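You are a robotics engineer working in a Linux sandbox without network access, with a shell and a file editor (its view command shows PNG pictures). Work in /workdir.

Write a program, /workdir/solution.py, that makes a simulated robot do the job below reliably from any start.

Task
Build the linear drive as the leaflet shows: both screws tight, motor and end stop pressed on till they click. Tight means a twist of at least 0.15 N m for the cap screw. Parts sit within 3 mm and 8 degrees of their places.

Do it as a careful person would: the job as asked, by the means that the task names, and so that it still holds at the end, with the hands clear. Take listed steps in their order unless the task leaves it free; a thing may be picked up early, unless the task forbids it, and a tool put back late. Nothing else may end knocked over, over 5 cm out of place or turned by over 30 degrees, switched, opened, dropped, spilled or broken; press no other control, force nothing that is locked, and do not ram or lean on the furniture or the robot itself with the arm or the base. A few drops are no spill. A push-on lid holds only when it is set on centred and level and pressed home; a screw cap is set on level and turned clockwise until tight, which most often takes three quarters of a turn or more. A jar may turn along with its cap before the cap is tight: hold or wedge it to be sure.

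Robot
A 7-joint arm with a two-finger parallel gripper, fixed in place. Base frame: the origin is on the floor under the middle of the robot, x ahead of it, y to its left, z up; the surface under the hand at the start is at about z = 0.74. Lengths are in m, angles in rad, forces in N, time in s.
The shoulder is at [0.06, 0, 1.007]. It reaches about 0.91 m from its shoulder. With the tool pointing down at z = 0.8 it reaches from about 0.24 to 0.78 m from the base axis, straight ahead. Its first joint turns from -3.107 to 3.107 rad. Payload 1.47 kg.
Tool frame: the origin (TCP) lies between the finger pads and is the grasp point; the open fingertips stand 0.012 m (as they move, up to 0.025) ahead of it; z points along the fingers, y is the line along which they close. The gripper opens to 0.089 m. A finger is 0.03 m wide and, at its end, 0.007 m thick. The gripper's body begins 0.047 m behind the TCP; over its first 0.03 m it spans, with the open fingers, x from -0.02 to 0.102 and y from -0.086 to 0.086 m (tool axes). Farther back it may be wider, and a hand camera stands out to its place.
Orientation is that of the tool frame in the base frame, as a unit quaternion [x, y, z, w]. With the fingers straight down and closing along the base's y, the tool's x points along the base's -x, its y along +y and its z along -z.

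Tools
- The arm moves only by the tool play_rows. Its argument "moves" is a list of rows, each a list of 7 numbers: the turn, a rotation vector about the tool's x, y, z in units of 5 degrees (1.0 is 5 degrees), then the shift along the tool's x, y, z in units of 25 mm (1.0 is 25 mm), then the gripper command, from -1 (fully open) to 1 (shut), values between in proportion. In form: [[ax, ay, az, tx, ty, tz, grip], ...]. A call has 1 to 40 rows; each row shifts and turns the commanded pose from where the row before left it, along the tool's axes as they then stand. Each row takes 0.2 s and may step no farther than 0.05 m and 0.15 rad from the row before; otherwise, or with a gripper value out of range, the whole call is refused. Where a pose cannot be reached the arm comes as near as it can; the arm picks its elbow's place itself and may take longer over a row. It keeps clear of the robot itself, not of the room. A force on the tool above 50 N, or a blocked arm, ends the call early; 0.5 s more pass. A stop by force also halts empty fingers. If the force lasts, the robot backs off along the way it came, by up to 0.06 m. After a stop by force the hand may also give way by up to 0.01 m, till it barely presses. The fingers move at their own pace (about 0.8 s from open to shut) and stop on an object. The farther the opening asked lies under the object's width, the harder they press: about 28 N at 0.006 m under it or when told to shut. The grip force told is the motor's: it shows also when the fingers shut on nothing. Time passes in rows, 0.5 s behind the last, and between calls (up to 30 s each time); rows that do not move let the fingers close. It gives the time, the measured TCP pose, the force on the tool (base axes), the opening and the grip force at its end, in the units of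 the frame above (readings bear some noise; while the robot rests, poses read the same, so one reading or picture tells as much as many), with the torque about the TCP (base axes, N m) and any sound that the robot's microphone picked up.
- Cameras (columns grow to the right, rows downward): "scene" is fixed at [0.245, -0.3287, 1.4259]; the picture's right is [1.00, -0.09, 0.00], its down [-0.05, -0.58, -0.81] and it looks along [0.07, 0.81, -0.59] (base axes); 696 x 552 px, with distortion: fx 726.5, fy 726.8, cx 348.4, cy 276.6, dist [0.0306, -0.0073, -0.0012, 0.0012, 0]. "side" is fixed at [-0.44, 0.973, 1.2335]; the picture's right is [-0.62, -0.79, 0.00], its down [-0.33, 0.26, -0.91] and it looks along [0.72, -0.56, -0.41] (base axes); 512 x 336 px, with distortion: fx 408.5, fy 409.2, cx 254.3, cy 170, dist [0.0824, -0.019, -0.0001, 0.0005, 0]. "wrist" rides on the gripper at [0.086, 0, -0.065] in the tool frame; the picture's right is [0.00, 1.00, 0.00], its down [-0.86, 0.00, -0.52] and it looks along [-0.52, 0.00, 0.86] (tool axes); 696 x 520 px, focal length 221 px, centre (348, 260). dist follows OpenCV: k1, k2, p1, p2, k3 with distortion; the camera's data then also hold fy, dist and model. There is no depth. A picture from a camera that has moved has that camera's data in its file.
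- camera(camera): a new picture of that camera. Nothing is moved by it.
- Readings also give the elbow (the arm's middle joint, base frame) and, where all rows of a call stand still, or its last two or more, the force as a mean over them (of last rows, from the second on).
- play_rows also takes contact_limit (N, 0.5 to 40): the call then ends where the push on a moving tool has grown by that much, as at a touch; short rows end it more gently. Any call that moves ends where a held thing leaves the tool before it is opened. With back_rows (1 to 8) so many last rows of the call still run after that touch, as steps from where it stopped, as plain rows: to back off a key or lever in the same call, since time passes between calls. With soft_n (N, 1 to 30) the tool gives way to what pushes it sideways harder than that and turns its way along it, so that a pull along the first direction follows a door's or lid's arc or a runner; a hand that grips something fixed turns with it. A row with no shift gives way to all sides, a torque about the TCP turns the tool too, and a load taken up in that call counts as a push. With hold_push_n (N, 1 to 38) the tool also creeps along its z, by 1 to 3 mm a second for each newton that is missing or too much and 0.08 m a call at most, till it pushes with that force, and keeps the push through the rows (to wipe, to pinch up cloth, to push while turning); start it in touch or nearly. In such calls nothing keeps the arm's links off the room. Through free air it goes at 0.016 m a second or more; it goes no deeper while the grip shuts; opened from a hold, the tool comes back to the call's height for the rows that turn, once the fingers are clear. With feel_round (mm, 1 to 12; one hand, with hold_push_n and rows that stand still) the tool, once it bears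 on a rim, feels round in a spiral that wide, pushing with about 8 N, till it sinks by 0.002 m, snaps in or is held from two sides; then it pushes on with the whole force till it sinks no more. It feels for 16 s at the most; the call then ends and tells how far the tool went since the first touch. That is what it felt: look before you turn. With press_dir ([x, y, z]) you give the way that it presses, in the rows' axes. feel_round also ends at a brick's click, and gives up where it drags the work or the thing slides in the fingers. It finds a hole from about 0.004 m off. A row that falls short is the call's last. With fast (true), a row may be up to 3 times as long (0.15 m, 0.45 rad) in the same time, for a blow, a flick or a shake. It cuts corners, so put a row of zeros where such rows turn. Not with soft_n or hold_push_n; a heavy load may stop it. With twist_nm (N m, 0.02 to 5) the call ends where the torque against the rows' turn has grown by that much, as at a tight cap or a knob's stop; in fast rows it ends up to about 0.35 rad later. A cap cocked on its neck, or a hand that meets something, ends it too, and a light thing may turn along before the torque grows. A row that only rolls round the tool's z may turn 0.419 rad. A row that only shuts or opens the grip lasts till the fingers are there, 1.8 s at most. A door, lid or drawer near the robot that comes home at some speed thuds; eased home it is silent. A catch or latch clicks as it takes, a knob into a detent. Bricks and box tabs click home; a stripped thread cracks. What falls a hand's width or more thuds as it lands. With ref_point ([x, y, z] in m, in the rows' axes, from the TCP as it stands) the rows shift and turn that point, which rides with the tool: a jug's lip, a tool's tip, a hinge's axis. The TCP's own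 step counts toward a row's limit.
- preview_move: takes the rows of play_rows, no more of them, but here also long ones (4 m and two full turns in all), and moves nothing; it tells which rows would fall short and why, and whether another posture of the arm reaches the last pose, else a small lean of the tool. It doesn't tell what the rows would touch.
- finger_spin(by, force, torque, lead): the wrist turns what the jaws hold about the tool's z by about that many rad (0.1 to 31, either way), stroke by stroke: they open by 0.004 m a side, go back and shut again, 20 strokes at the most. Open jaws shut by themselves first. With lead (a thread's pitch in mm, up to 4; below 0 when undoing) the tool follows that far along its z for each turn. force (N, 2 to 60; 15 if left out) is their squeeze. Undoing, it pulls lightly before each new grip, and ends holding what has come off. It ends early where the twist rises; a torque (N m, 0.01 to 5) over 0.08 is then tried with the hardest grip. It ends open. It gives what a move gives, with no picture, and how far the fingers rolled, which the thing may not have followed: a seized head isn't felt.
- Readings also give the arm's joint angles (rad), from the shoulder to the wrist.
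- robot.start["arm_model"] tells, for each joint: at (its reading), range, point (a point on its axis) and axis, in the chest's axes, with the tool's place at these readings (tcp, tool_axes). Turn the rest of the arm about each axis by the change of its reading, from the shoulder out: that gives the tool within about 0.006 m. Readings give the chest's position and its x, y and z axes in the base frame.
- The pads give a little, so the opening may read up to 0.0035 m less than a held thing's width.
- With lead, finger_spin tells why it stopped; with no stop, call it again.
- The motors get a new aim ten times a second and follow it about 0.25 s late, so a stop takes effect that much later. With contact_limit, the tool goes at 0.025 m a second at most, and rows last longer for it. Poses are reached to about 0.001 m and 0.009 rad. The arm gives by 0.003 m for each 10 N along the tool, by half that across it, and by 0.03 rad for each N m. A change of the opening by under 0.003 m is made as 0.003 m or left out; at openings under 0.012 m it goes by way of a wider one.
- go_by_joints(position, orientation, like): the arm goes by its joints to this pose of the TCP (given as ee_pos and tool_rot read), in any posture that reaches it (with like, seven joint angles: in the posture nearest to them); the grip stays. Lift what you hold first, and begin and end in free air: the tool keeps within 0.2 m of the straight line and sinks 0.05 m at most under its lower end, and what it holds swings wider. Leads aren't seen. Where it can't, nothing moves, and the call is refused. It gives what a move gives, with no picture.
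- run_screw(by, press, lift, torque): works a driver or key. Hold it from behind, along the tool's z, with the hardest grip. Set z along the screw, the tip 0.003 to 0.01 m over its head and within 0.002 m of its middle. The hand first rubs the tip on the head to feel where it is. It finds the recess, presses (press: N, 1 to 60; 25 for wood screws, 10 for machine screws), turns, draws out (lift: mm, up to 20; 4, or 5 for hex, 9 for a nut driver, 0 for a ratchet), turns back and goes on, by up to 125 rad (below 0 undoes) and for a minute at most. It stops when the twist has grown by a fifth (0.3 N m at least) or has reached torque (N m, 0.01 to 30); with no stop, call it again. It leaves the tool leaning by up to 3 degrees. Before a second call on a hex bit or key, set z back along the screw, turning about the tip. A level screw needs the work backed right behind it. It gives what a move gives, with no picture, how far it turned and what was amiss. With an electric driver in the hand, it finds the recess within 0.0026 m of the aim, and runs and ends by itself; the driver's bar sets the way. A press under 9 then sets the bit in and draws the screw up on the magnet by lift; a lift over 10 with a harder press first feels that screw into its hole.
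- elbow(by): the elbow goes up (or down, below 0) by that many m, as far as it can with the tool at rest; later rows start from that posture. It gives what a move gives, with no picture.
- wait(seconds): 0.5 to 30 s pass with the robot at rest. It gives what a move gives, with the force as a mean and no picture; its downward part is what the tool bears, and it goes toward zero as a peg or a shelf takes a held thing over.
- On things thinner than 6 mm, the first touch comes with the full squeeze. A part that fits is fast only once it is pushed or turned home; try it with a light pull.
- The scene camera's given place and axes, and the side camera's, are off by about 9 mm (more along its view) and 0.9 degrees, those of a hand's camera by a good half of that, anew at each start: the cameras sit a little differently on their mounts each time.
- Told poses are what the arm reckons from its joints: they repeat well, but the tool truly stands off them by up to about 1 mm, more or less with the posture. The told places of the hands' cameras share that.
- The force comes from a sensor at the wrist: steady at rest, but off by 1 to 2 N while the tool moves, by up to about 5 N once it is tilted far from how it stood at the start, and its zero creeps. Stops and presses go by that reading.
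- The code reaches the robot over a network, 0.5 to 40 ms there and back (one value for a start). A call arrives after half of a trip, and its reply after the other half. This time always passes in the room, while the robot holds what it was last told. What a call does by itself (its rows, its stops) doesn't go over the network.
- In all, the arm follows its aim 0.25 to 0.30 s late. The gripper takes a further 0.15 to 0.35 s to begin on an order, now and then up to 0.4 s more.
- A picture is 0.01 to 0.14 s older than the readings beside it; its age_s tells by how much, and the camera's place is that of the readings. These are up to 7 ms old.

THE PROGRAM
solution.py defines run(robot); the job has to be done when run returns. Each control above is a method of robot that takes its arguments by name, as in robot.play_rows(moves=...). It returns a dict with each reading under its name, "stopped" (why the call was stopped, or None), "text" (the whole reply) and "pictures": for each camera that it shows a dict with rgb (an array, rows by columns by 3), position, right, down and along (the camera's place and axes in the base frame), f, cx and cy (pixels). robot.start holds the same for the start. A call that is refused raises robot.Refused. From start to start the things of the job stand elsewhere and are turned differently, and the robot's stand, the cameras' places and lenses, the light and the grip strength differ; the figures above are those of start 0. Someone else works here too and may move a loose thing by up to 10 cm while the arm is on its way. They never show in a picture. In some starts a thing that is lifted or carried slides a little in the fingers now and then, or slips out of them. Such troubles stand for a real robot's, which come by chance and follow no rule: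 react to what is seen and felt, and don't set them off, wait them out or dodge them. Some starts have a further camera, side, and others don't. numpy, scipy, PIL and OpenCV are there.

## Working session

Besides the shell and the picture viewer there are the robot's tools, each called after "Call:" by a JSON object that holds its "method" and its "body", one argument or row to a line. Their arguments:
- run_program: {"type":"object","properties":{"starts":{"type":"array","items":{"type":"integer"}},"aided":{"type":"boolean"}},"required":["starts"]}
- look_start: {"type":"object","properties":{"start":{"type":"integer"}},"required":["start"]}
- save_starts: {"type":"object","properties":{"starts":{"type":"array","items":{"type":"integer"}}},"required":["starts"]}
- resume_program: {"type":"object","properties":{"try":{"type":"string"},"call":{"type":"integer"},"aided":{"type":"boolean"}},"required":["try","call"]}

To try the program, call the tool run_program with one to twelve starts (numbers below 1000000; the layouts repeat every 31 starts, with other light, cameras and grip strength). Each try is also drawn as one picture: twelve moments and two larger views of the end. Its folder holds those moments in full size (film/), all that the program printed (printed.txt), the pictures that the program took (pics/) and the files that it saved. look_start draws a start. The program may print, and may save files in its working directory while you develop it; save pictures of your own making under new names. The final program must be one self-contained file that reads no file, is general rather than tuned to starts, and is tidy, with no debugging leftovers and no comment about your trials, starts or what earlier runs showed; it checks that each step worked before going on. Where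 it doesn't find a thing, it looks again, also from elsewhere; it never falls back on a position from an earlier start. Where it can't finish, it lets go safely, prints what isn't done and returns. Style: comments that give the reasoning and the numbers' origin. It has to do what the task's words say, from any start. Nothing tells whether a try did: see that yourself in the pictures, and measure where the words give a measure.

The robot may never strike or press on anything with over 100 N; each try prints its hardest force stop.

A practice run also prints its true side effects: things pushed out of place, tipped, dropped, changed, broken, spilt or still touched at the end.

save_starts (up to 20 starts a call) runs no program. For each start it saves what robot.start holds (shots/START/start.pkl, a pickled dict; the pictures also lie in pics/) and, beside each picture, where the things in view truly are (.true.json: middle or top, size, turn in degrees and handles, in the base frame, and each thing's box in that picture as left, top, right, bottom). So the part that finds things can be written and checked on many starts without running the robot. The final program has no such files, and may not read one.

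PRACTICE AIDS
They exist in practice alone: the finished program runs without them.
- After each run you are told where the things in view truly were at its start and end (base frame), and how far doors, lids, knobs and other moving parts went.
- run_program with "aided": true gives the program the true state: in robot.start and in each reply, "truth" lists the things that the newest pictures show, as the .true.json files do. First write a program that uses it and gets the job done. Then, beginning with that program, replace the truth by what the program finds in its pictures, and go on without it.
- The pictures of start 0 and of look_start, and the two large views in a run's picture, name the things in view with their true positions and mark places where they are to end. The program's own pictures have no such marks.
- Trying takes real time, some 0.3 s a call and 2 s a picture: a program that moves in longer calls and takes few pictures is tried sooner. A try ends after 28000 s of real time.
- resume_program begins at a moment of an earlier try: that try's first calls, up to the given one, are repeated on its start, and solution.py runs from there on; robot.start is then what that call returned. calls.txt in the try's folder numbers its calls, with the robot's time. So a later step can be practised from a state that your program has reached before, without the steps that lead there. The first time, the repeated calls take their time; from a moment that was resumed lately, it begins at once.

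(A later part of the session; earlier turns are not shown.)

```bash
cd /workdir; cat src/f_job.py
```

```text
# ---------------------------------------------------------------- the job

ANY_LEAN = (0, 20, 35, -20, -38)
OVER_SPINDLE = (-38, -30, -46)      # leans at which the spindle passes behind the hand
# How each part is held to build it in ...
GRIPS = {
    "black bearing": grips(35, 6, (0, 12, -12), bite=2),
    "gear": grips(33.8, 14, (0, 15, 30, -15), bite=2),
    "pinion": grips(19.6, 17, (0, 12, -12), bite=2),
    "spindle": grips(16, 142, (0, 15, 30)),
    "cover": grips(44.6, 5.7, (0,), (-37, 37), x=PINION_AXIS, ahead=25),
    "screw": grips(13, 13.8, (0, 15, 30, -15), bite=2),
    "key": grips(18, 89, (0,), (0, 180)),
    "orange bearing": grips(42, 1.5, OVER_SPINDLE),
    "ring": grips(46, 1.5, OVER_SPINDLE),
    "far half nut": grips(30, 3, OVER_SPINDLE, (180,), ahead=9),
    "near half nut": grips(30, 3, OVER_SPINDLE, (0,), ahead=20),
    "carriage": grips(40, 22.5, OVER_SPINDLE, bite=2),
    "motor": grips(37.2, 50, (0, -15, -30, 15)),
    "end stop": grips(26, 5, (0, 15, 30, -15, -30)),
}
LOOSE = ("cover", "gear", "motor", "ring", "carriage", "end stop", "pinion", "orange bearing", "black bearing",
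         "half nut", "half nut", "screw", "screw")
# The first round of pictures: the camera's place in the housing's frame, yaw from the arm's bearing, lean.
SURVEY = [(-0.3, -0.15, 70, 15), (-0.3, 0.08, 0, 25), (-0.1, 0.1, 20, 25), (-0.1, -0.12, 110, 0), (0, -0.02, 0, 25),
          (0.1, -0.12, -110, 0), (0.1, 0.1, -20, 25), (0.3, 0.08, 0, 25), (0.3, -0.15, -70, 15), (0, -0.17, 0, 30)]
SPINDLE_TOP, HOUSING_TOP = 192, 55                  # mm over the bench, with the spindle in and with the dowels
NUDGES = [(0, 0, 0)] + [r * MM * heading(a) for r, n in ((0.9, 5), (1.8, 7)) for a in np.arange(n) * 4 * np.pi / n + r]


def seats(x, y, z, yaws=YAWS):
    """Poses in the housing's frame, in mm over the bench and degrees."""
    return upright(np.array([x, y, z]) * MM, np.array(yaws) * DEG)


class Job(Bench):
    def __init__(self, robot):
        super().__init__(robot)
        self.housing = self.guide = None
        self.built, self.overview = [], []

    def the(self, name):
        return next(thing for thing in self.things if thing.name == name)

    def add(self, thing, fixed=False):
        thing.fixed = fixed
        self.things.append(thing)
        return thing

    # -- finding everything

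    def high_view(self, place, turn, lean):
        """A shot from high over a place, or as near to it as the arm reaches; none if it can't."""
        bearing = self.arm.bearing(place)
        tool = tool_pose((0, 0, 1.0), bearing + turn * DEG, lean * DEG)
        places = place - np.outer(np.arange(12) * 0.02, heading(bearing))
        tools = shifted(tool, (places - apply(tool, self.mount[:3, 3])) * [1, 1, 0])
        cost, joints = self.rate(tools, self.arm.width + MM, 0)
        best = np.argmax(np.isfinite(cost))
        with contextlib.suppress(Trouble):
            if np.isfinite(cost[best]):
                self.travel(tools[best], joints[best])
                return [self.shoot()]
        return []

    def find_housing(self):
        """In the pictures of the start, else by swinging the arm round."""
        pictures, shoulder = self.robot.start["pictures"], self.arm.pivots[0]
        bearing = self.arm.bearing(self.arm.pose[:3, 3])
        first = [[self.shoot(pictures["wrist"])], [Shot(pictures["scene"], camera_pose(pictures["scene"]), np.eye(4))]]
        later = (self.high_view(shoulder + 0.42 * heading(bearing + turn), 0, 25) for turn in (0, 0.6, -0.6, 1.2, -1.2))
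        for shots in itertools.chain(first, later):
            score, found = find("housing in its nest", shots, [], shoulder, 0.8) if shots else (0, None)
            if score > 0.9:
                return Thing("housing", found.pose)
        raise Trouble("the housing is nowhere to be seen")

    def survey(self):
        housing = self.housing = self.guide = self.find_housing()
        self.arm.grip(0)
        shots = self.high_view(housing.middle, 0, 25)
        settle(housing, shots, [], 0.03, spin=True)
        ends = [apply(housing.pose, (x, y, 0)) for x, y, *_ in (SURVEY[0], SURVEY[-2])]
        for x, y, turn, lean in SURVEY[::1 if np.argmin(norm(ends - self.arm.pose[:3, 3], axis=1)) == 0 else -1]:
            shots += self.high_view(apply(housing.pose, (x, y, 0)), turn, lean)
        self.mount = calibrate(housing, shots, [], 0.016)
        self.built = [self.add(housing, True)]
        self.add(Thing("nest", housing.pose), True)
        facing = [upright((0, 0, 0), yaw_of(housing.pose) + turn * DEG) for turn in range(-30, 31, 6)]
        score, leaflet = find("leaflet", shots, self.things, apply(housing.pose, (0, 0.3, 0)), 0.3, facing)
        if score > 0.9:
            self.add(leaflet, True)
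        for name, height in (("key", 4), ("spindle", 5)):       # each stands on the plate of its stand
            stand = self.add(self.locate(f"{name} stand", shots), True)
            self.add(Thing(name, shifted(stand.pose, UP * height * MM)), True)
        for name in LOOSE:
            self.add(self.locate(name, shots))
        self.floor = TABLE
        # Near and slanted shots tell a shift of the camera from a turn of it.
        close = self.views(apply(housing.pose, (0, 0, 0.046)), 0.15, 6, (5, 35, -25))
        self.mount = calibrate(housing, close + shots, self.others(housing), 3 * MM)
        for thing in self.others(housing):
            if thing.name in LOOSE or "stand" in thing.name:
                settle(thing, close + shots, self.others(thing), 2 * MM)
        self.overview = shots

    def locate(self, name, shots):
        score, found = find(name, shots, self.things, self.housing.middle, 0.55,
                            stances(name, (0, 85) if name == "screw" else (0,)))
        if score < 0.9:
            raise Trouble(f"the {name} is nowhere to be seen")
        return found

    def look_again(self, thing):
        """Find a thing that isn't where it was believed to be."""
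        self.things.remove(thing)
        shots = self.views(np.r_[thing.middle[:2], TABLE], 0.27, 2, (25, 5))
        score, found = find(thing.name, shots, self.things, thing.middle, 0.15,
                            stances(thing.name, (0, 85) if thing.name == "screw" else (0,)))
        if score > 0.9:
            thing.pose = found.pose
        self.things.append(thing)

    def align(self, shots):
        """The housing has a millimetre of play in its nest: follow it, and with it all that is built in."""
        seen = Thing(self.guide.name, self.guide.pose)
        others = self.others(self.guide) + ([Thing(self.held.name, self.arm.pose @ self.hold)] if self.held else [])
        share, count = fit(seen, shots, others, 1.5 * MM)
        change = seen.pose @ inv(self.guide.pose)
        if share > 0.5 and count > 100 and norm(seen.middle - self.guide.middle) < 2.5 * MM:
            for thing in self.built:
                thing.pose = change @ thing.pose

    # -- one part

    def plan(self, thing, grip, goals, rise):
        """The best way to hold a thing and the goal to set it at, with the joint angles for both; or None."""
        opening = grip.width + SLACK
        take, take_joints = self.rate(thing.pose @ grip.tools, opening, 0.05, [thing])
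        useful = np.flatnonzero(np.isfinite(take))
        if not len(useful):
            return None
        put, put_joints = self.rate(goals[:, None] @ grip.tools[useful], opening, rise, [thing])
        cost = put + (take + grip.dislike)[useful] + 0.08 * abs(put_joints - take_joints[useful]).max(2)
        goal, way = np.unravel_index(np.argmin(cost), cost.shape)
        return (useful[way], goal, take_joints[useful[way]], put_joints[goal, way]) if np.isfinite(cost.min()) else None

    def free_spots(self, thing):
        """Places on the bench with room round them, the roomiest first."""
        spots = apply(self.housing.pose, grid(np.arange(-0.36, 0.37, 0.02), np.arange(-0.2, 0.17, 0.02), [0]))
        reach = norm((spots - self.arm.pivots[0])[:, :2], axis=1)
        room = distance(self.others(thing), spots + UP * 3 * MM, 0.2) - norm(thing.shape.high[:2])
        rim = spots[:, None] + 0.06 * heading(np.arange(8) * np.pi / 4)
        on_bench = np.any([shot.label_at(rim) < 2 for shot in self.overview], 0).all(1)
        worth = np.minimum(room, 0.07) - 0.3 * abs(reach - 0.5) - 0.03 * norm(spots - thing.middle, axis=1)
        chosen = []
        for i in np.argsort(-worth):
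            if room[i] > 0.012 and on_bench[i] and all(norm(spots[i] - other) > 0.05 for other in chosen):
                chosen.append(spots[i])
        return chosen[:10]

    def shift(self, thing, grip, goals, rise):
        """Set a thing down where, and turned so that, it can be taken the way its goal asks for."""
        opening = grip.width + SLACK
        put = self.rate(goals[:, None] @ grip.tools, opening, rise, [thing])[0].min(0) + grip.dislike
        if not np.isfinite(put).any():
            raise Trouble(f"the hand has no room at the {thing.name}'s place")
        for spot in self.free_spots(thing):
            places = upright(spot, YAWS * DEG)
            then = (self.rate(places[:, None] @ grip.tools[np.isfinite(put)], opening, 0.05, [thing])[0]
                    + put[np.isfinite(put)]).min(1)
            places = places[then < then.min() + 0.3]
            for other in SHIFTING_GRIPS.get(thing.name, ()) if len(places) else ():
                if plan := self.plan(thing, other, places, 0.03):
                    way, goal, take_joints, put_joints = plan
                    self.pick(thing, other, other.tools[way], take_joints)
                    return self.set_down(places[goal], put_joints)
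        raise Trouble(f"the {thing.name} can't be reached")

    def set_down(self, place, joints):
        hover = shifted(place @ inv(self.hold), UP * 0.03)
        self.travel(hover, joints)
        self.notice_moves(self.shoot())
        self.expect(self.arm.line(hover))
        self.arm.rise(-0.032, 2 * MM, contact_limit=3)
        self.let_go().pose = place
        self.arm.rise(0.05)

    def axis_at(self, height):
        """How far the leaning spindle is off its place at that height."""
        spindle = self.the("spindle").pose
        return spindle[:3, 2] * [1, 1, 0] * (height - spindle[2, 3])

    def insert(self, seat, entry, short=0.0, threaded=False):
        """Lower the held part by feel to short mm over its seat; where it meets its mate, entry mm up, go slowly.

        If it catches on an edge it is lifted off and tried again a little to the side.
        """
        arm, goal = self.arm, self.housing.pose @ seat
        height = apply(arm.pose @ self.hold, (0, 0, 0))[2] - goal[2, 3]

        def tool(height, nudge):
            lean = self.axis_at(goal[2, 3] + height) if threaded and height > (entry + 4) * MM else 0
            return shifted(goal, UP * height + nudge + lean) @ inv(self.hold)

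        for nudge in NUDGES:
            self.expect(arm.home_in(tool(height, nudge), self.hold[:3, 3], contact_limit=12))
            slow = (entry + 4) * MM
            if height < slow + 2 * MM or not (arm.line(tool(slow, nudge), 5 * MM, contact_limit=4)
                                              or arm.home_in(tool(slow, nudge), self.hold[:3, 3], contact_limit=6)):
                arm.rise(tool((short - 1.5) * MM, nudge)[2, 3] - arm.pose[2, 3], 2 * MM, contact_limit=5)
            height = arm.pose[2, 3] - tool(0, nudge)[2, 3]
            if height < (short + 1.5) * MM:
                return
            self.expect(arm.rise(3 * MM))
            self.check_hold(self.shoot())
            height += 3 * MM
        raise Trouble(f"the {self.held.name} won't go home")

    def install(self, name, places, entry, grip=None, short=0.0, threaded=False, finish=None):
        """Fetch a part and build it in at one of these places; what goes wrong is put right and tried again."""
        grip, arm = GRIPS[grip or name], self.arm
        top = (SPINDLE_TOP + 8 if threaded else HOUSING_TOP + 12) * MM
        rise = max(top - places[0, 2, 3], (entry + 12) * MM)
        for _ in range(8):
            goals = shifted(self.housing.pose @ places, UP * short * MM)
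            loose = [t for t in self.things if t.name == name and t not in self.built]
            plans = [(thing, self.plan(thing, grip, goals, rise)) for thing in loose]
            thing, plan = next((pair for pair in plans if pair[1]), plans[0])
            try:
                if not plan:
                    self.shift(thing, grip, goals, rise)
                    continue
                way, goal, take_joints, put_joints = plan
                self.pick(thing, grip, grip.tools[way], take_joints, 0.055 if name == "spindle" else 0.03)
                hover = shifted(self.housing.pose @ places[goal] @ inv(self.hold), UP * rise)
                self.travel(hover, put_joints)
                if norm((hover - arm.pose)[:3, 3]) > 3 * MM:
                    self.expect(arm.line(hover))
                shot = self.shoot()
                self.check_hold(shot)
                self.align([shot])
                self.insert(places[goal], entry, short, threaded)
                if finish:
                    finish()
                self.let_go()
                shots = [self.shoot()]
                arm.rise(rise + 0.01, 5 * MM, contact_limit=8)
                shots.append(self.shoot())
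                thing.pose, thing.fixed = self.housing.pose @ places[goal], True
                self.built.append(thing)
                self.inspect(thing, shots)
                return thing
            except Trouble as trouble:
                self.recover(thing, trouble)
        raise Trouble(f"the {name} is not in")

    def inspect(self, thing, shots):
        self.align(shots)
        seen = Thing(thing.name, thing.pose)
        share, count = fit(seen, shots, self.others(thing), 3 * MM, free=(1, 1, 1, 0, 0, thing.shape.period > 0))
        return share, seen

    def recover(self, thing, trouble):
        if self.held:
            raise trouble
        if isinstance(trouble, Lost):
            self.look_again(thing)

    def click_home(self, force):
        """Press the held part on till its catch is heard."""
        arm = self.arm
        arm.heard = ""
        for push in (force, force + 6):
            if "snap" not in arm.heard:
                arm.play([np.zeros(6)] * 15, hold_push_n=push)
        arm.play([np.zeros(6)] * 10, hold_push_n=1)
        if "snap" not in arm.heard:
            raise Trouble(f"the {self.held.name} has not clicked")

    # -- the steps of the leaflet

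    def gears(self):
        gear = self.install("gear", seats(SPINDLE_AXIS, 0, 22), 3)
        self.measure_gear(gear, 2)
        # A gap of the pinion must meet the gear's nearest tooth; the gear has twice as many.
        local = inv(self.housing.pose) @ gear.pose
        tooth = wrap(yaw_of(local), np.pi / 14) + local[1, 3] / 0.035
        self.install("pinion", seats(PINION_AXIS, 0, 22, (np.arange(14) + 0.5) * 360 / 14 - 2 * tooth / DEG), 12)

    def measure_gear(self, gear, count):
        shots = self.views(gear.middle, 0.17, count, (20, 5))
        self.align(shots)
        settle(gear, shots, self.others(gear), 3 * MM)
        return shots

    def spindle(self):
        gear = self.the("gear")
        shots = self.measure_gear(gear, 2)
        hub = Thing("gear hub", gear.pose)
        settle(hub, shots, self.others(gear), MM, spin=True)
        flats = yaw_of(inv(self.housing.pose) @ hub.pose) / DEG
        self.install("spindle", seats(SPINDLE_AXIS, 0, 12, flats + np.arange(0, 360, 60)), 34)
        self.measure_spindle()

    def measure_spindle(self):
        """Till the upper bearing is in, the spindle leans by a degree or so about its foot."""
        spindle = self.the("spindle")
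        shots = self.views(apply(spindle.pose, (0, 0, 0.15)), 0.2, 2, (5, 20))
        self.align(shots)
        seen = Thing("spindle", spindle.pose)
        fit(seen, shots, self.others(spindle), 4 * MM, free=(1, 1, 0, 1, 1, 0))
        spindle.pose = pose(spindle.pose[:3, 3], np.cross(UP, unit(apply(seen.pose, (0, 0, 0.18)) - spindle.pose[:3, 3])))

    def cover(self):
        self.guide = self.install("cover", seats(0, 0, 46.7, [0]), 8, threaded=True)

    def screws(self):
        screws = [self.install("screw", seats(*hole, 46), 6) for hole in SCREW_HOLES]
        key = self.the("key")
        grip = GRIPS["key"]
        way, _, take_joints, _ = self.plan(key, grip, key.pose[None], 0.05)
        self.pick(key, grip, grip.tools[way], take_joints, 0.055)
        home = key.pose
        for screw in screws:
            self.tighten(screw)
        hover = shifted(home @ inv(self.hold), UP * 0.055)
        self.travel(hover, take_joints)
        self.expect(self.arm.line(hover))
        self.check_hold(self.shoot())
        self.insert(inv(self.housing.pose) @ home, 40)
        self.let_go()
        self.arm.rise(0.05)
        self.measure_spindle()

    def tighten(self, screw):
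        """The key's handle swings round with the wrist, so the wrist starts from the middle of its range."""
        arm = self.arm
        head = apply(screw.pose, (0, 0, 0.021))
        tools = tool_pose(head + UP * self.hold[2, 3], arm.bearing(head) + np.array([0.0, 0.5, -0.5]))
        cost, joints = self.rate(shifted(tools, UP * 6 * MM), arm.width, 0.03)
        tool = tools[np.argmin(cost)]
        self.travel(shifted(tool, UP * 0.03), joints[np.argmin(cost)])
        self.expect(arm.line(shifted(tool, UP * 0.03)))
        self.check_hold(self.shoot())
        for _ in range(9):
            tip = self.hold[:3, 3]
            self.expect(arm.home_in(shifted(tool, head + UP * 5 * MM - apply(tool, tip)), tip, contact_limit=8))
            stopped = arm.note(self.robot.run_screw(by=60, press=10, lift=5, torque=0.3)) or ""
            # The thread's pitch is 1.25 mm, and the head is down after 7 mm.
            head[2] = max(head[2] - (arm.reply.get("turned") or 0) / (2 * np.pi) * 1.25 * MM, screw.pose[2, 3] + 0.014)
            arm.rise(head[2] + 8 * MM - apply(arm.pose, tip)[2], 3 * MM)
            if "twist" in stopped:
                screw.pose = shifted(screw.pose, -UP * 7 * MM)
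                return
        raise Trouble("a screw is not tight")

    def half_nuts(self):
        self.install("half nut", seats(SPINDLE_AXIS, 4, 78, [90]), 2, "far half nut", threaded=True)
        self.install("half nut", seats(SPINDLE_AXIS, -2, 78, [-90]), 2, "near half nut", threaded=True)
        arm, nuts = self.arm, [t for t in self.built if t.name == "half nut"]
        tools = self.housing.pose @ seats(SPINDLE_AXIS, 0, 78, [0])[0] @ grips(30, 2, OVER_SPINDLE, (0, 180)).tools
        arm.grip(0.052)
        cost, joints = self.rate(tools, 0.052, 0.12, nuts)
        tool = tools[np.argmin(cost)]
        self.travel(shifted(tool, UP * 0.12), joints[np.argmin(cost)])
        self.expect(arm.home_in(shifted(tool, UP * 0.12)))
        self.expect(arm.line(tool, 5 * MM, contact_limit=4))
        for opening in (0.038, 0.032, 0.024):
            arm.grip(opening)
        self.shoot()
        arm.grip(0.04)
        arm.rise(0.12, 5 * MM, contact_limit=8)
        for nut, yaw in zip(nuts, (90, -90)):
            nut.pose = self.housing.pose @ seats(SPINDLE_AXIS, 0, 78, [yaw])[0]

    def steps(self):
        return [
            ("finding the parts", self.survey),
            ("the black bearing", lambda: self.install("black bearing", seats(SPINDLE_AXIS, 0, 11), 5)),
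            ("the gears", self.gears),
            ("the spindle", self.spindle),
            ("the cover", self.cover),
            ("the screws", self.screws),
            ("the orange bearing", lambda: self.install("orange bearing", seats(SPINDLE_AXIS, 0, 56), 17, short=6,
                                                        threaded=True)),
            ("the ring", lambda: self.install("ring", seats(SPINDLE_AXIS, 0, 68), 5, threaded=True)),
            ("the half nuts", self.half_nuts),
            ("the carriage", lambda: self.install("carriage", seats(SPINDLE_AXIS, 0, 78, (0, 180)), 26, threaded=True)),
            ("the motor", lambda: self.install("motor", seats(PINION_AXIS, 0, 37), 15, short=1,
                                               finish=lambda: self.click_home(25))),
            ("the end stop", lambda: self.install("end stop", seats(SPINDLE_AXIS, 0, 179), 13, short=10, threaded=True,
                                                  finish=lambda: self.click_home(20))),
        ]


def run(robot):
    job = Job(robot)
    steps = job.steps()
    for number, (_, step) in enumerate(steps):
        try:
            step()
        except Trouble as trouble:
            print(f"Stopped: {trouble}. Not done:", ", ".join(name for name, _ in steps[number:]))
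            return
    print("The linear drive is built.")
```

```bash
cd /workdir; sed -n '/# -- looking/,$p' src_v1/e_bench.py; echo ------; cat vz.py rec.py dev.py skip.py
```

```text
    # -- looking

    def shoot(self, picture=None):
        picture = picture or self.robot.camera(camera="wrist")["pictures"]["wrist"]
        # The camera's axes are told with one more digit than the tool's turn.
        tool = self.arm.pose = pose(self.arm.pose[:3, 3], turn_of(camera_pose(picture) @ inv(self.told_mount)))
        return Shot(picture, tool, self.mount, [Thing("hand", tool, hand_shape(round(self.arm.width / MM)))])

    def views(self, point, reach, count, leans=(5, 30, -15), seen=()):
        """Shots of a point from reach away, from directions that differ; the point lies clear of the fingers."""
        yaw, lean = grid(YAWS, leans).T * DEG
        tools = tool_pose((0, 0, 0), yaw, lean)
        tools = shifted(tools, point - apply(tools, apply(self.mount, [[0, -0.2 * reach, reach]]))[:, 0])
        eyes = (tools @ self.mount)[:, :3, 3]
        sight = np.linspace(point, eyes, 24, axis=1)[:, 4:]
        cost, joints = self.rate(tools, self.arm.width + 0.02, 0.03)
        cost += 2 * (distance(self.things, sight.reshape(-1, 3), 0.01) < 5 * MM).reshape(len(tools), -1).any(1)
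        shots = []
        while len(shots) < count and np.isfinite(cost).any():
            alike = sum(np.exp(-(norm(eyes - s.camera[:3, 3], axis=1) / (0.7 * reach)) ** 2) for s in [*seen, *shots])
            best = np.argmin(cost + 0.08 * abs(joints - self.arm.joints).max(1) + 1.5 * alike)
            cost[best] = np.inf
            with contextlib.suppress(Trouble):
                shots.append(self.view(tools[best], joints[best]))
        return shots

    def view(self, tool, joints):
        self.travel(tool, joints)
        if norm((tool - self.arm.pose)[:3, 3]) > 0.01:
            self.expect(self.arm.line(tool))
        return self.shoot()

    def notice_moves(self, shot):
        """Follow loose things that are no longer where they were; they are moved by 10 cm at the most."""
        for thing in self.things:
            if thing.fixed:
                continue
            others = self.others(thing)
            if (norm(thing.middle - shot.camera[:3, 3]) < 0.4
                    and shot.sees(apply(thing.pose, thing.shape.hulls[0]) + UP * MM, others).mean() > 0.9
                    and colour_scores(thing.shape, thing.pose, thing.pose[None, :3, 3], [shot])[0] < 0.1):
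                score, found = find(thing.name, [shot], others, thing.middle, 0.12)
                if score > SURE:
                    thing.pose = found.pose

    # -- gripping

    def pick(self, thing, grip, tool, joints, lift=0.03):
        """Take a thing, with the tool at that pose in its frame. It is measured anew on the way down."""
        arm, planned, others = self.arm, thing.pose @ tool, self.others(thing)
        arm.grip(grip.width + SLACK)
        self.travel(shifted(planned, UP * 0.05), joints, max(0.86, planned[2, 3] + 0.06))
        shots = [self.shoot()]
        self.notice_moves(shots[0])
        if norm((thing.pose @ tool - planned)[:3, 3]) > 0.01 or not np.isfinite(
                self.rate(planned[None], arm.opening, 0.05, [thing])[0][0]):
            raise Trouble("things have moved")
        self.expect(arm.line(shifted(planned, UP * 0.05)))
        shots.append(self.shoot())
        if settle(thing, shots, others, 5 * MM) < 0.45:
            raise Lost(f"the {thing.name} is not where it was")
        target = thing.pose @ tool
        self.expect(arm.home_in(shifted(target, UP * 0.045)))
        arm.line(target, 5 * MM, contact_limit=4)
        if arm.pose[2, 3] - target[2, 3] > 2 * MM:
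            arm.rise(0.05)
            raise Lost(f"the fingers met something on their way to the {thing.name}")
        arm.grip(grip.width - SQUEEZE)
        shot = self.shoot()
        # The pads give, so the opening reads up to 3.5 mm under the width.
        if not -4.5 * MM < arm.width - grip.width < 2 * MM:
            arm.grip(grip.width + SLACK)
            arm.rise(0.05)
            raise Lost(f"the fingers did not close on the {thing.name}")
        # The fingers have drawn the thing to their middle; the picture tells what is left of that.
        hold = inv(arm.pose) @ thing.pose
        thing.pose = arm.pose @ shifted(hold, [0, -(hold @ tool)[1, 3], 0])
        across = pose(thing.middle, turn_of(arm.pose @ pose(turn=(0, 0, np.pi / 2))))
        fit(thing, [shot], others, free=(1, 0, 0, 0, 0, 0), pivot=across)
        self.things.remove(thing)
        self.held, self.hold = thing, inv(arm.pose) @ thing.pose
        self.hold_seen = self.see_hold(shot, 0)[1]
        self.expect(arm.rise(lift, 0.01))

    def see_hold(self, shot, slide):
        """How well the held thing is seen, and its pose in the hand. Between the pads it can only slide and swing."""
        seen = Thing(self.held.name, shot.carrier @ self.hold)
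        between = pose(shot.carrier[:3, 3], turn_of(shot.carrier @ pose(turn=(np.pi / 2, 0, 0))))
        share, _ = fit(seen, [shot], self.things, slide, min(slide * 20, 0.3 * slide / seen.shape.size), pivot=between)
        return share, inv(shot.carrier) @ seen.pose

    def check_hold(self, shot):
        """Follow the held thing if it has slid. Only the change since the grip counts, so errors of sight cancel."""
        share, seen = self.see_hold(shot, 8 * MM)
        if share < 0.35:
            raise Trouble(f"the {self.held.name} has shifted in the fingers")
        corners = np.vstack(self.held.shape.hulls)
        if norm(apply(seen, corners) - apply(self.hold_seen, corners), axis=1).max() > 1.2 * MM:
            self.hold, self.hold_seen = seen @ inv(self.hold_seen) @ self.hold, seen

    def let_go(self):
        thing, self.held = self.held, None
        thing.pose = self.arm.pose @ self.hold
        self.things.append(thing)
        self.arm.grip(self.arm.width + SLACK)
        return thing
------
import numpy as np,cv2,pickle,rec,mont,st
from sol import *
np.set_printoptions(precision=3,suppress=True,linewidth=200)
MOUNT = pose((0.086, 0, -0.065), turn_of(np.array([[0, -0.8557, -0.5174], [1, 0, 0], [0, -0.5174, 0.8557]])))
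NAMES={'small black ball bearing':'black bearing','white gear wheel':'gear','brass pinion':'pinion','short threaded spindle':'spindle','blue housing cover':'cover','large orange ball bearing':'orange bearing','red buffer ring':'ring','bronze half nut':'half nut','green nut carriage':'carriage','cap screw':'screw','yellow end stop':'end stop','black motor':'motor','gear housing':'housing','tee handled hex key':'key'}
def true_things(T):
    out=[]
    for t in T:
        n=NAMES.get(t['name'])
        if not n: continue
        p=upright([*t['centre'][:2],t['foot_top_z'][0]],np.radians(t['yaw']))
        if n=='housing': p=p@pose([0,0,-.005])
        if n=='half nut': p=p@pose([-.0075,0,0])
        out.append(Thing(n,p));out[-1].t=t
    return out
def mkshot(p,rd,mount=MOUNT):
    R=np.c_[p['right'],p['down'],p['along']]@MOUNT[:3,:3].T
    c=pose(rd['ee_pos'],turn_of(R))
    return Shot(p,c,mount,[Thing('hand',c,hand_shape(round(rd['gripper_width']*1000)))])
def survey(s,mount=MOUNT,tag=None,run='021'): return [mkshot(rec.pic(l),l['last'],mount) for l in rec.shots(f'{run}_start{s}',tag)]
def oldmount(s):
    c=np.load(f'cal{s}.npy');return pose([.0862,0,-.0644],turn_of(MOUNT))@pose(c[:3],c[3:])
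def geoshots(mount): 
    out=[]
    for l in pickle.load(open('geo.pkl','rb')): s=mkshot(l['pic'],l['rd'],mount);s.tag=l['tag'];out.append(s)
    return out
def overlay(shot,things,others=(),focus=None,size=400,half=None,dots=True):
    f=focus or things[0]
    c=shot.project(f.middle);h=half or np.abs(shot.project(apply(f.pose,np.vstack(f.shape.hulls)))-c).max()*1.2+3
    k=size/(2*h);A=np.array([[k,0,size/2-k*c[0]],[0,k,size/2-k*c[1]]])
    im=cv2.warpAffine(np.uint8(np.clip(255*(shot.image[...,::-1]/255)**.7,0,255)),A,(size,size),flags=cv2.INTER_CUBIC)
    if dots:
      for t in things:
        e=Edges(shot,t,[o for o in list(others)+list(things) if o is not t])
        for u in e.lay(t.pose)[0]@A[:,:2].T+A[:,2]: cv2.circle(im,(round(u[0]*4),round(u[1]*4)),4,(255,0,255),-1,cv2.LINE_AA,2)
    return im
def best(shots,t,n,others=()):
    sc=[]
    for s in shots:
        e=Edges(s,t,others);p=s.project(t.middle)
        sc.append(len(e.points)/max(norm(s.camera[:3,3]-t.middle),.12)**1.5*(((p>25)&(p<s.bounds-25)).all()))
    return [shots[i] for i in np.argsort(sc)[::-1][:n]]
def fixed(p):
    return Shot(p,pose(p['position'],turn_of(np.c_[p['right'],p['down'],p['along']])),np.eye(4))
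def true_H(TT):
    for n,off in (('housing',(0,0,0)),('spindle',(.16,.06,.005)),('key',(.255,-.035,.004))):
        for t in TT:
            if t.name==n: return t.pose@pose(-np.array(off))
pal=np.array([(120,160,120),(70,100,70),(255,255,255),(0,0,0),(130,130,130),(255,0,0),(255,150,100),(0,255,0),(0,0,255),(0,128,255),(0,255,255),(0,110,160),(255,0,255)],np.uint8)
import json,glob
def run_start(d):
    L=rec.load(d);s=dict(L[0]['out']);s['pictures']={}
    for f in glob.glob(f'/workdir/runs/{d}/pics/000_*.json'):
        p=json.load(open(f));p['rgb']=cv2.imread(f[:-4]+'png')[...,::-1].copy();s['pictures'][f.split('_')[-1][:-5]]=p
    return s,L
def run_shots(d,a=0,b=10**6,mount=None):
    """shots of a run between calls a and b, with truth"""
    s,L=run_start(d);T=pose(s['ee_pos'],Rotation.from_quat(s['tool_rot']).as_rotvec());told=inv(T)@camera_pose(s['pictures']['wrist']);out=[]
    if mount is None:
        mount=told
        for l in open(f'/workdir/runs/{d}/log.txt'):
            if 'mount [' in l:
                v=np.array(l.split('mount')[1].replace('[',' ').replace(']',' ').split(),float);mount=told@pose(v[:3]*MM,v[3:]*DEG)
    for l in L:
        if l['name']=='camera' and a<=l['n']<=b:
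            p=rec.pic(l);c=pose(l['last']['ee_pos'],turn_of(camera_pose(p)@inv(told)))
            sh=Shot(p,c,mount,[Thing('hand',c,hand_shape(round(l['last']['gripper_width']*1000)))]);sh.n=l['n'];sh.truth=l['out'].get('truth') or [];out.append(sh)
    return out
def all_truth(shots): return true_things(list({(t['name'],tuple(t['centre'])):t for s in shots for t in s.truth}.values()))
def labelled(shot,t,size=200,half=45):
    c=shot.project(t.middle);k=size/(2*half);A=np.array([[k,0,size/2-k*c[0]],[0,k,size/2-k*c[1]]])
    return np.vstack([overlay(shot,[t],size=size,half=half,dots=False),cv2.warpAffine(pal[shot.labels],A,(size,size),flags=cv2.INTER_NEAREST)])
import pickle,cv2,numpy as np,glob,os
np.set_printoptions(precision=4,suppress=True,linewidth=200)
def load(d):
    L=[];f=open(f'/workdir/runs/{d}/rec.pkl','rb')
    try:
        while 1: L.append(pickle.load(f))
    except (EOFError,pickle.UnpicklingError): pass
    files=sorted(glob.glob(f'/workdir/runs/{d}/pics/*.png'),key=lambda f:int(os.path.basename(f).split('_')[0]));files=[f for f in files if int(os.path.basename(f).split('_')[0])>0]
    cams=[l for l in L if l['name']=='camera']
    for l,f in zip(cams[::-1],files[::-1]): l['file']=f
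    return L
def shots(d,tag=None): return [l for l in load(d) if l['name']=='camera' and (tag is None or l['tag'].startswith(tag))]
def pic(l):
    p=dict(next(iter(l['out']['pictures'].values())));p['rgb']=cv2.imread(l['file'])[...,::-1].copy();return p
# ---- dev wrapper (appended by build.py)
import os as _os, pickle as _pk, time as _tm, builtins as _bi
_LOG = open('log.txt', 'w') if 'runs' in _os.getcwd() else None
np.set_printoptions(precision=4, suppress=True, linewidth=200)
def log(*a):
    _bi.print(*a, file=_LOG, flush=True)
class Rec:
    def __init__(s, r):
        s.r = r; s.start = r.start; s.Refused = r.Refused; s.n = 0; s.last = r.start; s.f = open('rec.pkl', 'wb'); s.tag = ''; s.truth = {}
        _pk.dump(dict(n=0, name='start', kw={}, out={k: v for k, v in r.start.items() if k != 'pictures'}), s.f)
    def __getattr__(s, name):
        def call(**kw):
            t = _tm.time(); out = getattr(s.r, name)(**kw); s.n += 1
            o = {k: v for k, v in out.items() if k != 'pictures'}
            o['pictures'] = {c: {k: v for k, v in p.items() if k != 'rgb'} for c, p in (out.get('pictures') or {}).items()}
            if name == 'camera': s.seen = out.get('truth')
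            else: s.last = o; o.pop('truth', None)
            _pk.dump(dict(n=s.n, name=name, kw=kw, out=o, real=_tm.time() - t, tag=s.tag, last=s.last), s.f); s.f.flush()
            return out
        return call
SKIP_TIGHTEN=True
```

```bash
cd /workdir; cat x2.py x4.py t5.py t7.py st.py
```

```text
# ---- dev logging
import traceback as _tb
_N={'small black ball bearing':'black bearing','white gear wheel':'gear','brass pinion':'pinion','short threaded spindle':'spindle','blue housing cover':'cover','large orange ball bearing':'orange bearing','red buffer ring':'ring','bronze half nut':'half nut','green nut carriage':'carriage','cap screw':'screw','yellow end stop':'end stop','black motor':'motor','gear housing':'housing','tee handled hex key':'key'}
def _err(job,name,where,t=None):
    seen=getattr(job.robot,'seen',None) or []
    if isinstance(seen,dict): seen=seen.get('things',[])
    c=[t for t in seen if _N.get(t['name'])==name]
    if not c: return '(unseen)'
    sh=SHAPES[name];m=apply(where,{'housing':(0,0,.0299),'half nut':(.0075,0,.013)}.get(name,sh.middle))
    t=min(c,key=lambda t:norm(t['centre']-m));d=(m-t['centre'])*1e3
    dy=np.degrees(wrap(yaw_of(where)-np.radians(t['yaw']),sh.period)) if sh.period else 0
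    return '(%.1f %.1f %.1f|%.0f tilt %s)'%(*d,dy,t.get('tilt'))
def _T(job): return '%d %.0fs'%(job.robot.n,job.robot.last['time_s'])
def _wrap(cls,name,after=None,before=None):
    f=getattr(cls,name,None)
    if f is None: return
    def g(s,*a,**k):
        if before: before(s,*a,**k)
        try: r=f(s,*a,**k)
        except Trouble as e:
            log('   !!',name,repr(e));raise
        if after: after(s,r,*a,**k)
        return r
    setattr(cls,name,g)
_fit0=fit;_lastfit=[0,0]
def fit(*a,**k):
    r=_fit0(*a,**k);_lastfit[:]=r;return r
_find0=find
def find(name,*a,**k):
    t=_tm.process_time();r=_find0(name,*a,**k);log('   find',name,'%.2f'%r[0],r[1] and r[1].middle,'%.0fs'%(_tm.process_time()-t));return r
def _b_install(s,name,*a,**k): s.robot.tag=name;log(_T(s),'INSTALL',name)
_wrap(Job,'install',before=_b_install)
def _b_pick(s,t,g,tool,*a,**k):
    w=t.pose@tool;log(' ',_T(s),'pick',t.name,t.middle,'lean %.0f yaw-bearing %.0f'%(np.degrees(np.arcsin(w[2,0])),np.degrees(wrap(yaw_of(w)-s.arm.bearing(w[:3,3])))))
_wrap(Bench,'pick',lambda s,r,t,*a,**k:log('   picked w %.4f err'%s.arm.width,_err(s,t.name,t.pose),'seen share %.2f n %d'%tuple(_lastfit)),_b_pick)
_wrap(Bench,'check_hold',lambda s,r,shot:log('   ',_T(s),'hold w %.4f err'%s.arm.width,_err(s,s.held.name,s.arm.pose@s.hold),'share %.2f n %d'%tuple(_lastfit)))
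_wrap(Job,'align',lambda s,r,shots:log('    align',s.guide.name,_err(s,s.guide.name,s.guide.pose),'share %.2f n %d'%tuple(_lastfit)))
_wrap(Job,'insert',lambda s,r,seat,*a,**k:log('   ',_T(s),'inserted h %.1f'%(1e3*((s.arm.pose@s.hold)[2,3]-(s.housing.pose@seat)[2,3])),s.arm.force))
_wrap(Job,'inspect',lambda s,r,t,*a,**k:log('    inspect believed',_err(s,t.name,t.pose),'seen %.2f'%r[0],_err(s,t.name,r[1].pose)))
_wrap(Job,'measure_gear',lambda s,r,g,*a:log('    gear',_err(s,'gear',g.pose)))
_wrap(Job,'measure_spindle',lambda s,r:log('    spindle',_err(s,'spindle',s.the('spindle').pose),s.the('spindle').pose[:3,2],'share %.2f n %d'%tuple(_lastfit)))
_wrap(Job,'shift',before=lambda s,t,*a:log('  shift',t.name))
_wrap(Job,'click_home',lambda s,r,f:log('    click',s.arm.heard.split()))
_wrap(Bench,'travel')
def _a_survey(s,r):
    log(_T(s),'surveyed; mount',(inv(s.told_mount)@s.mount)[:3,3]*1e3,turn_of(inv(s.told_mount)@s.mount)/DEG)
    s.robot.seen=list(s.robot.all.values())
    for t in s.things:
        if t.name in _N.values(): log('   ',t.name,_err(s,t.name,t.pose))
_wrap(Job,'survey',_a_survey)
_shoot0=Bench.shoot
def _shoot(s,picture=None):
    r=_shoot0(s,picture);seen=getattr(s.robot,'seen',None) or []
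    for t in (seen.get('things',[]) if isinstance(seen,dict) else seen): s.robot.all[(t['name'],tuple(t['centre']))]=t
    return r
Bench.shoot=_shoot
if globals().get('SKIP_TIGHTEN'): Job.tighten=lambda s,screw:None
_run0=run
def run(robot):
    r=Rec(robot);r.all={};r.seen=None
    try: _run0(r)
    except Exception: log(_tb.format_exc());print(_tb.format_exc()[-300:])
    log('END',r.n,r.last['time_s'],'cpu',_tm.process_time())
# drop experiment (aided): pick each part by truth, drop it near/over the housing, take views
def _truth_things(r):
    out=[]
    for t in r.all.values():
        n=_N.get(t['name'])
        if not n: continue
        p=upright([*t['centre'][:2],t['foot_top_z'][0]],np.radians(t['yaw']))
        if n=='half nut': p=p@pose([-.0075,0,0])
        th=Thing(n,p);th.t=t;out.append(th)
    return out
def _run0(r):
    j=Job(r);arm=j.arm;rng=np.random.default_rng(int(_os.getcwd().split('start')[1]))
    housing=j.housing=j.guide=j.find_housing();arm.grip(0)
    shots=j.high_view(housing.middle,0,25);settle(housing,shots,[],.03,spin=True)
    for x,y,turn,lean in SURVEY: shots+=j.high_view(apply(housing.pose,(x,y,0)),turn,lean)
    j.mount=calibrate(housing,shots,[],.016);j.add(housing,True);H=housing.pose;j.add(Thing('nest',H),True)
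    facing=[upright((0,0,0),yaw_of(H)+turn*DEG) for turn in range(-30,31,6)]
    j.add(find('leaflet',shots,j.things,apply(H,(0,.3,0)),.3,facing)[1],True)
    for nm,p in (('spindle stand',(.16,.06,0)),('key stand',(.255,-.035,0))): j.add(Thing(nm,H@pose(p)),True)
    loose=[j.add(t) for t in _truth_things(r) if t.name!='housing'];j.floor=TABLE
    close=j.views(apply(H,(0,0,.046)),.15,6,(5,35,-25));j.mount=calibrate(housing,close+shots,j.others(housing),3*MM)
    log(_T(j),'surveyed; mount',(inv(j.told_mount)@j.mount)[:3,3]*1e3,turn_of(inv(j.told_mount)@j.mount)/DEG)
    F=open('drops.pkl','wb')
    for k in rng.permutation(len(loose)):
        t=loose[k];g=GRIPS.get(t.name) or GRIPS['far half nut']
        try:
            cost,joints=j.rate(t.pose@g.tools,g.width+SLACK,.06,[t])
            if not np.isfinite(cost).any(): continue
            i=np.argmin(cost+g.dislike);tool=t.pose@g.tools[i];arm.grip(g.width+SLACK)
            j.travel(shifted(tool,UP*.05),joints[i]);arm.line(tool,5*MM,contact_limit=4);arm.grip(0)
            if abs(arm.width-g.width)>.005: arm.grip(g.width+SLACK);arm.rise(.06);log('missed',t.name,arm.width);continue
            j.things.remove(t);j.held,j.hold=t,inv(arm.pose)@t.pose;arm.rise(.055 if t.name in('key','spindle') else .03,.01)
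            for _ in range(30):
                over=rng.random()<.5
                xy=rng.uniform([-.09,-.07],[.07,.07]) if over else rng.uniform([-.3,-.15],[.3,.12])
                z=rng.choice([.07,.07,.2]) if over else rng.choice([.03,.05,.07,.12])
                tools=upright(apply(H,(*xy,z)),YAWS*DEG)@inv(j.hold);cost,joints=j.rate(tools,g.width+SLACK,.01);i=np.argmin(cost+.1*abs(joints-arm.joints).max(1))
                if np.isfinite(cost[i]) and min(j.clearance(tools[i][None],joints[i][None]))[0]>.008: break
            j.travel(tools[i],joints[i]);start=apply(arm.pose@j.hold,t.shape.middle)
            arm.opening=g.width+.012
            v=rng.normal(size=2)*.5*(rng.random()<.6);vt=arm.pose[:3,:3].T@np.r_[v,0]
            arm.play([np.r_[0,0,0,vt]]*3+[np.zeros(6)]*3);j.held=None;r.wait(seconds=3)
            arm.rise(max(1.0-arm.pose[2,3],.01));arm.grip(0);n0=r.n
            far=j.views(np.r_[start[:2],TABLE+.02],.3,2,(25,5))
            c=[x for x in r.seen if _N.get(x['name'])==t.name and not any(o.name==t.name and norm(o.middle-x['centre'])<.012 for o in j.things)]
            if not c: log('DROP',t.name,'gone');continue
            c=min(c,key=lambda x:norm(x['centre']-start));c0=np.array(c['centre'])
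            log('DROP',t.name,'h %.2f'%z,'over' if over else 'bench','v %.2f'%(norm(v)*.125),'moved %.3f'%norm((c0-start)[:2]),'z',c0[2],'tilt',c['tilt'],(inv(H)@np.r_[c0,1])[:2])
            j.things.append(Thing('blob',pose(c0),Shape(rod(t.shape.size*500 if c['tilt']>20 else t.shape.size*400,-30,25,'dark'))))
            if c0[2]>.7: j.views(c0,.19,3,skip=j.things[-1:])
            _pk.dump((t.name,n0,r.n,start,c,j.mount,[(o.name,o.pose,o.fixed) for o in j.things if o.name!='blob']),F);F.flush()
        except Trouble as e:
            log('trouble',t.name,e)
            if j.held: arm.grip(g.width+SLACK);j.held=None
            arm.rise(.05)
from vz import *
import time,sys
for s in map(int,sys.argv[1].split(',')):
    S=survey(s);TT=true_things(rec.load(f'021_start{s}')[0]['out']['truth']+st.truth(s));H0=true_H(TT)
    t0=time.time();H=Thing('housing',H0@pose([.006,-.004,0],[0,0,.02]))
    m=calibrate(H,S,[],.016)
    print(s,'mount',(inv(MOUNT)@m)[:3,3]*1e3,turn_of(inv(MOUNT)@m)*1e3,'H err',(H.pose-H0)[:3,3]*1e3,'%.1f'%(time.time()-t0))
    K=[H,Thing('nest',H.pose)]
    for name in ['leaflet','key stand','spindle stand','cover','gear','motor','ring','carriage','end stop','pinion','orange bearing','black bearing','half nut','half nut','half nut','screw','screw','screw']:
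        if name=='cover':
            for k in K: k.fixed=k.name!='leaflet'
        t0=time.time()
        if name=='leaflet': sc,t=find(name,S,K,apply(H.pose,(0,.3,0)),.3,[upright((0,0,0),yaw_of(H.pose)+y*DEG) for y in range(-30,31,5)])
        else: sc,t=find(name,S,K,H.middle,.55,stances(name,(0,85) if name=='screw' else (0,)))
        if t is None: print(name,'none');continue
        K.append(t);c=[q for q in TT if q.name==name]
        if c:
            q=min(c,key=lambda q:norm(q.middle-t.middle));e='err %s %.1f'%((t.middle-(q.t['centre'] if name=='screw' else q.middle))*1e3,np.degrees(wrap(yaw_of(t.pose)-yaw_of(q.pose),t.shape.period or 1e-9)))+(' up %.2f'%t.pose[2,2] if name=='screw' else '')
        else: r=inv(H.pose)@t.pose;e='rel %s %.1f'%(r[:3,3]*1e3,np.degrees(yaw_of(r)))
        if name in('half nut','screw'): print('  %-14s %.2f'%(name,sc),e,'%.1f'%(time.time()-t0),flush=True)
        if name=='key stand': K.append(Thing('key',t.pose@pose([0,0,.004])))
        if name=='spindle stand': K.append(Thing('spindle',t.pose@pose([0,0,.005])))
    pickle.dump((m,[(k.name,k.pose) for k in K]),open(f'v/w{s}.pkl','wb'))
# offline feasibility of the plans on the true layouts
from vz import *
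import sys,time
class Fake:
    def __init__(s,n): s.start=st.start(n)
def world(n):
    j=Job(Fake(n));TT=true_things(st.truth(n));H=true_H(TT);j.floor=TABLE
    j.housing=j.add(Thing('housing',H),True);j.add(Thing('nest',H),True)
    for nm,p in (('spindle stand',(.16,.06,0)),('spindle',(.16,.06,.005)),('key stand',(.255,-.035,0)),('key',(.255,-.035,.004))): j.add(Thing(nm,H@pose(p)),True)
    j.add(Thing('leaflet',H@pose((-.1,.2,0))),True)
    for t in TT:
        if t.name in LOOSE and not any(o.name==t.name and norm(o.middle-t.middle)<.005 for o in j.things): j.add(t)
    return j
SEQ=[("black bearing",seats(-20,0,11),5,None,0,False),("gear",seats(-20,0,22),3,None,0,False),("pinion",seats(32.5,0,22,np.arange(14)*360/14),12,None,0,False),("spindle",seats(-20,0,12,np.arange(0,360,60)),34,None,0,False),
("cover",seats(0,0,46.7,[0]),8,None,0,True),("screw",seats(57.3,36.9,46),6,None,0,False),("screw",seats(-57.3,-36.9,46),6,None,0,False),("orange bearing",seats(-20,0,56),17,None,6,True),("ring",seats(-20,0,68),5,None,0,True),
("half nut",seats(-20,4,78,[90]),2,"far half nut",0,True),("half nut",seats(-20,-2,78,[-90]),2,"near half nut",0,True),("carriage",seats(-20,0,78,(0,180)),26,None,0,True),("motor",seats(32.5,0,37),15,None,1,False),("end stop",seats(-20,0,179),13,None,10,True)]
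if __name__=='__main__':
  for n in eval(sys.argv[1]):
    j=world(n);out=[];t0=time.time()
    key=j.the('key');out.append('key:%s'%('ok' if j.plan(key,GRIPS['key'],key.pose[None],.055) else 'NO'))
    for name,places,entry,g,short,thr in SEQ:
        grip=GRIPS[g or name];rise=max((200 if thr else 67)*MM-places[0,2,3],(entry+12)*MM)
        goals=shifted(j.housing.pose@places,UP*short*MM);loose=[t for t in j.things if t.name==name and t not in j.built]
        if not loose: t=j.add(Thing(name,goals[0]));j.built.append(t);out.append(name[:4]+':-');continue
        plans=[(t,j.plan(t,grip,goals,rise)) for t in loose];t,p=next((x for x in plans if x[1]),plans[0])
        put=j.rate(goals[:,None]@grip.tools,grip.width+SLACK,rise,[t])[0].min()
        if p: r=''
        else: r='S' if any(np.isfinite(j.rate(t.pose@o.tools,o.width+SLACK,.05,[t])[0]).any() for o in SHIFTING_GRIPS.get(name,())) else 'NOPICK'
        out.append('%s:%s%.1f'%(name[:4],r,put));t.pose=j.housing.pose@places[0];j.built.append(t)
    print(n,*out,'%.0fs'%(time.time()-t0),flush=True)
import cv2,numpy as np,json,pickle,glob
def truth(s):
    T={}
    for f in glob.glob(f'shots/{s}/pics/*.true.json'):
        for t in json.load(open(f))['things']:
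            T[(t['name'],tuple(t['centre']))]=t
    return list(T.values())
def start(s): return pickle.load(open(f'shots/{s}/start.pkl','rb'))
```

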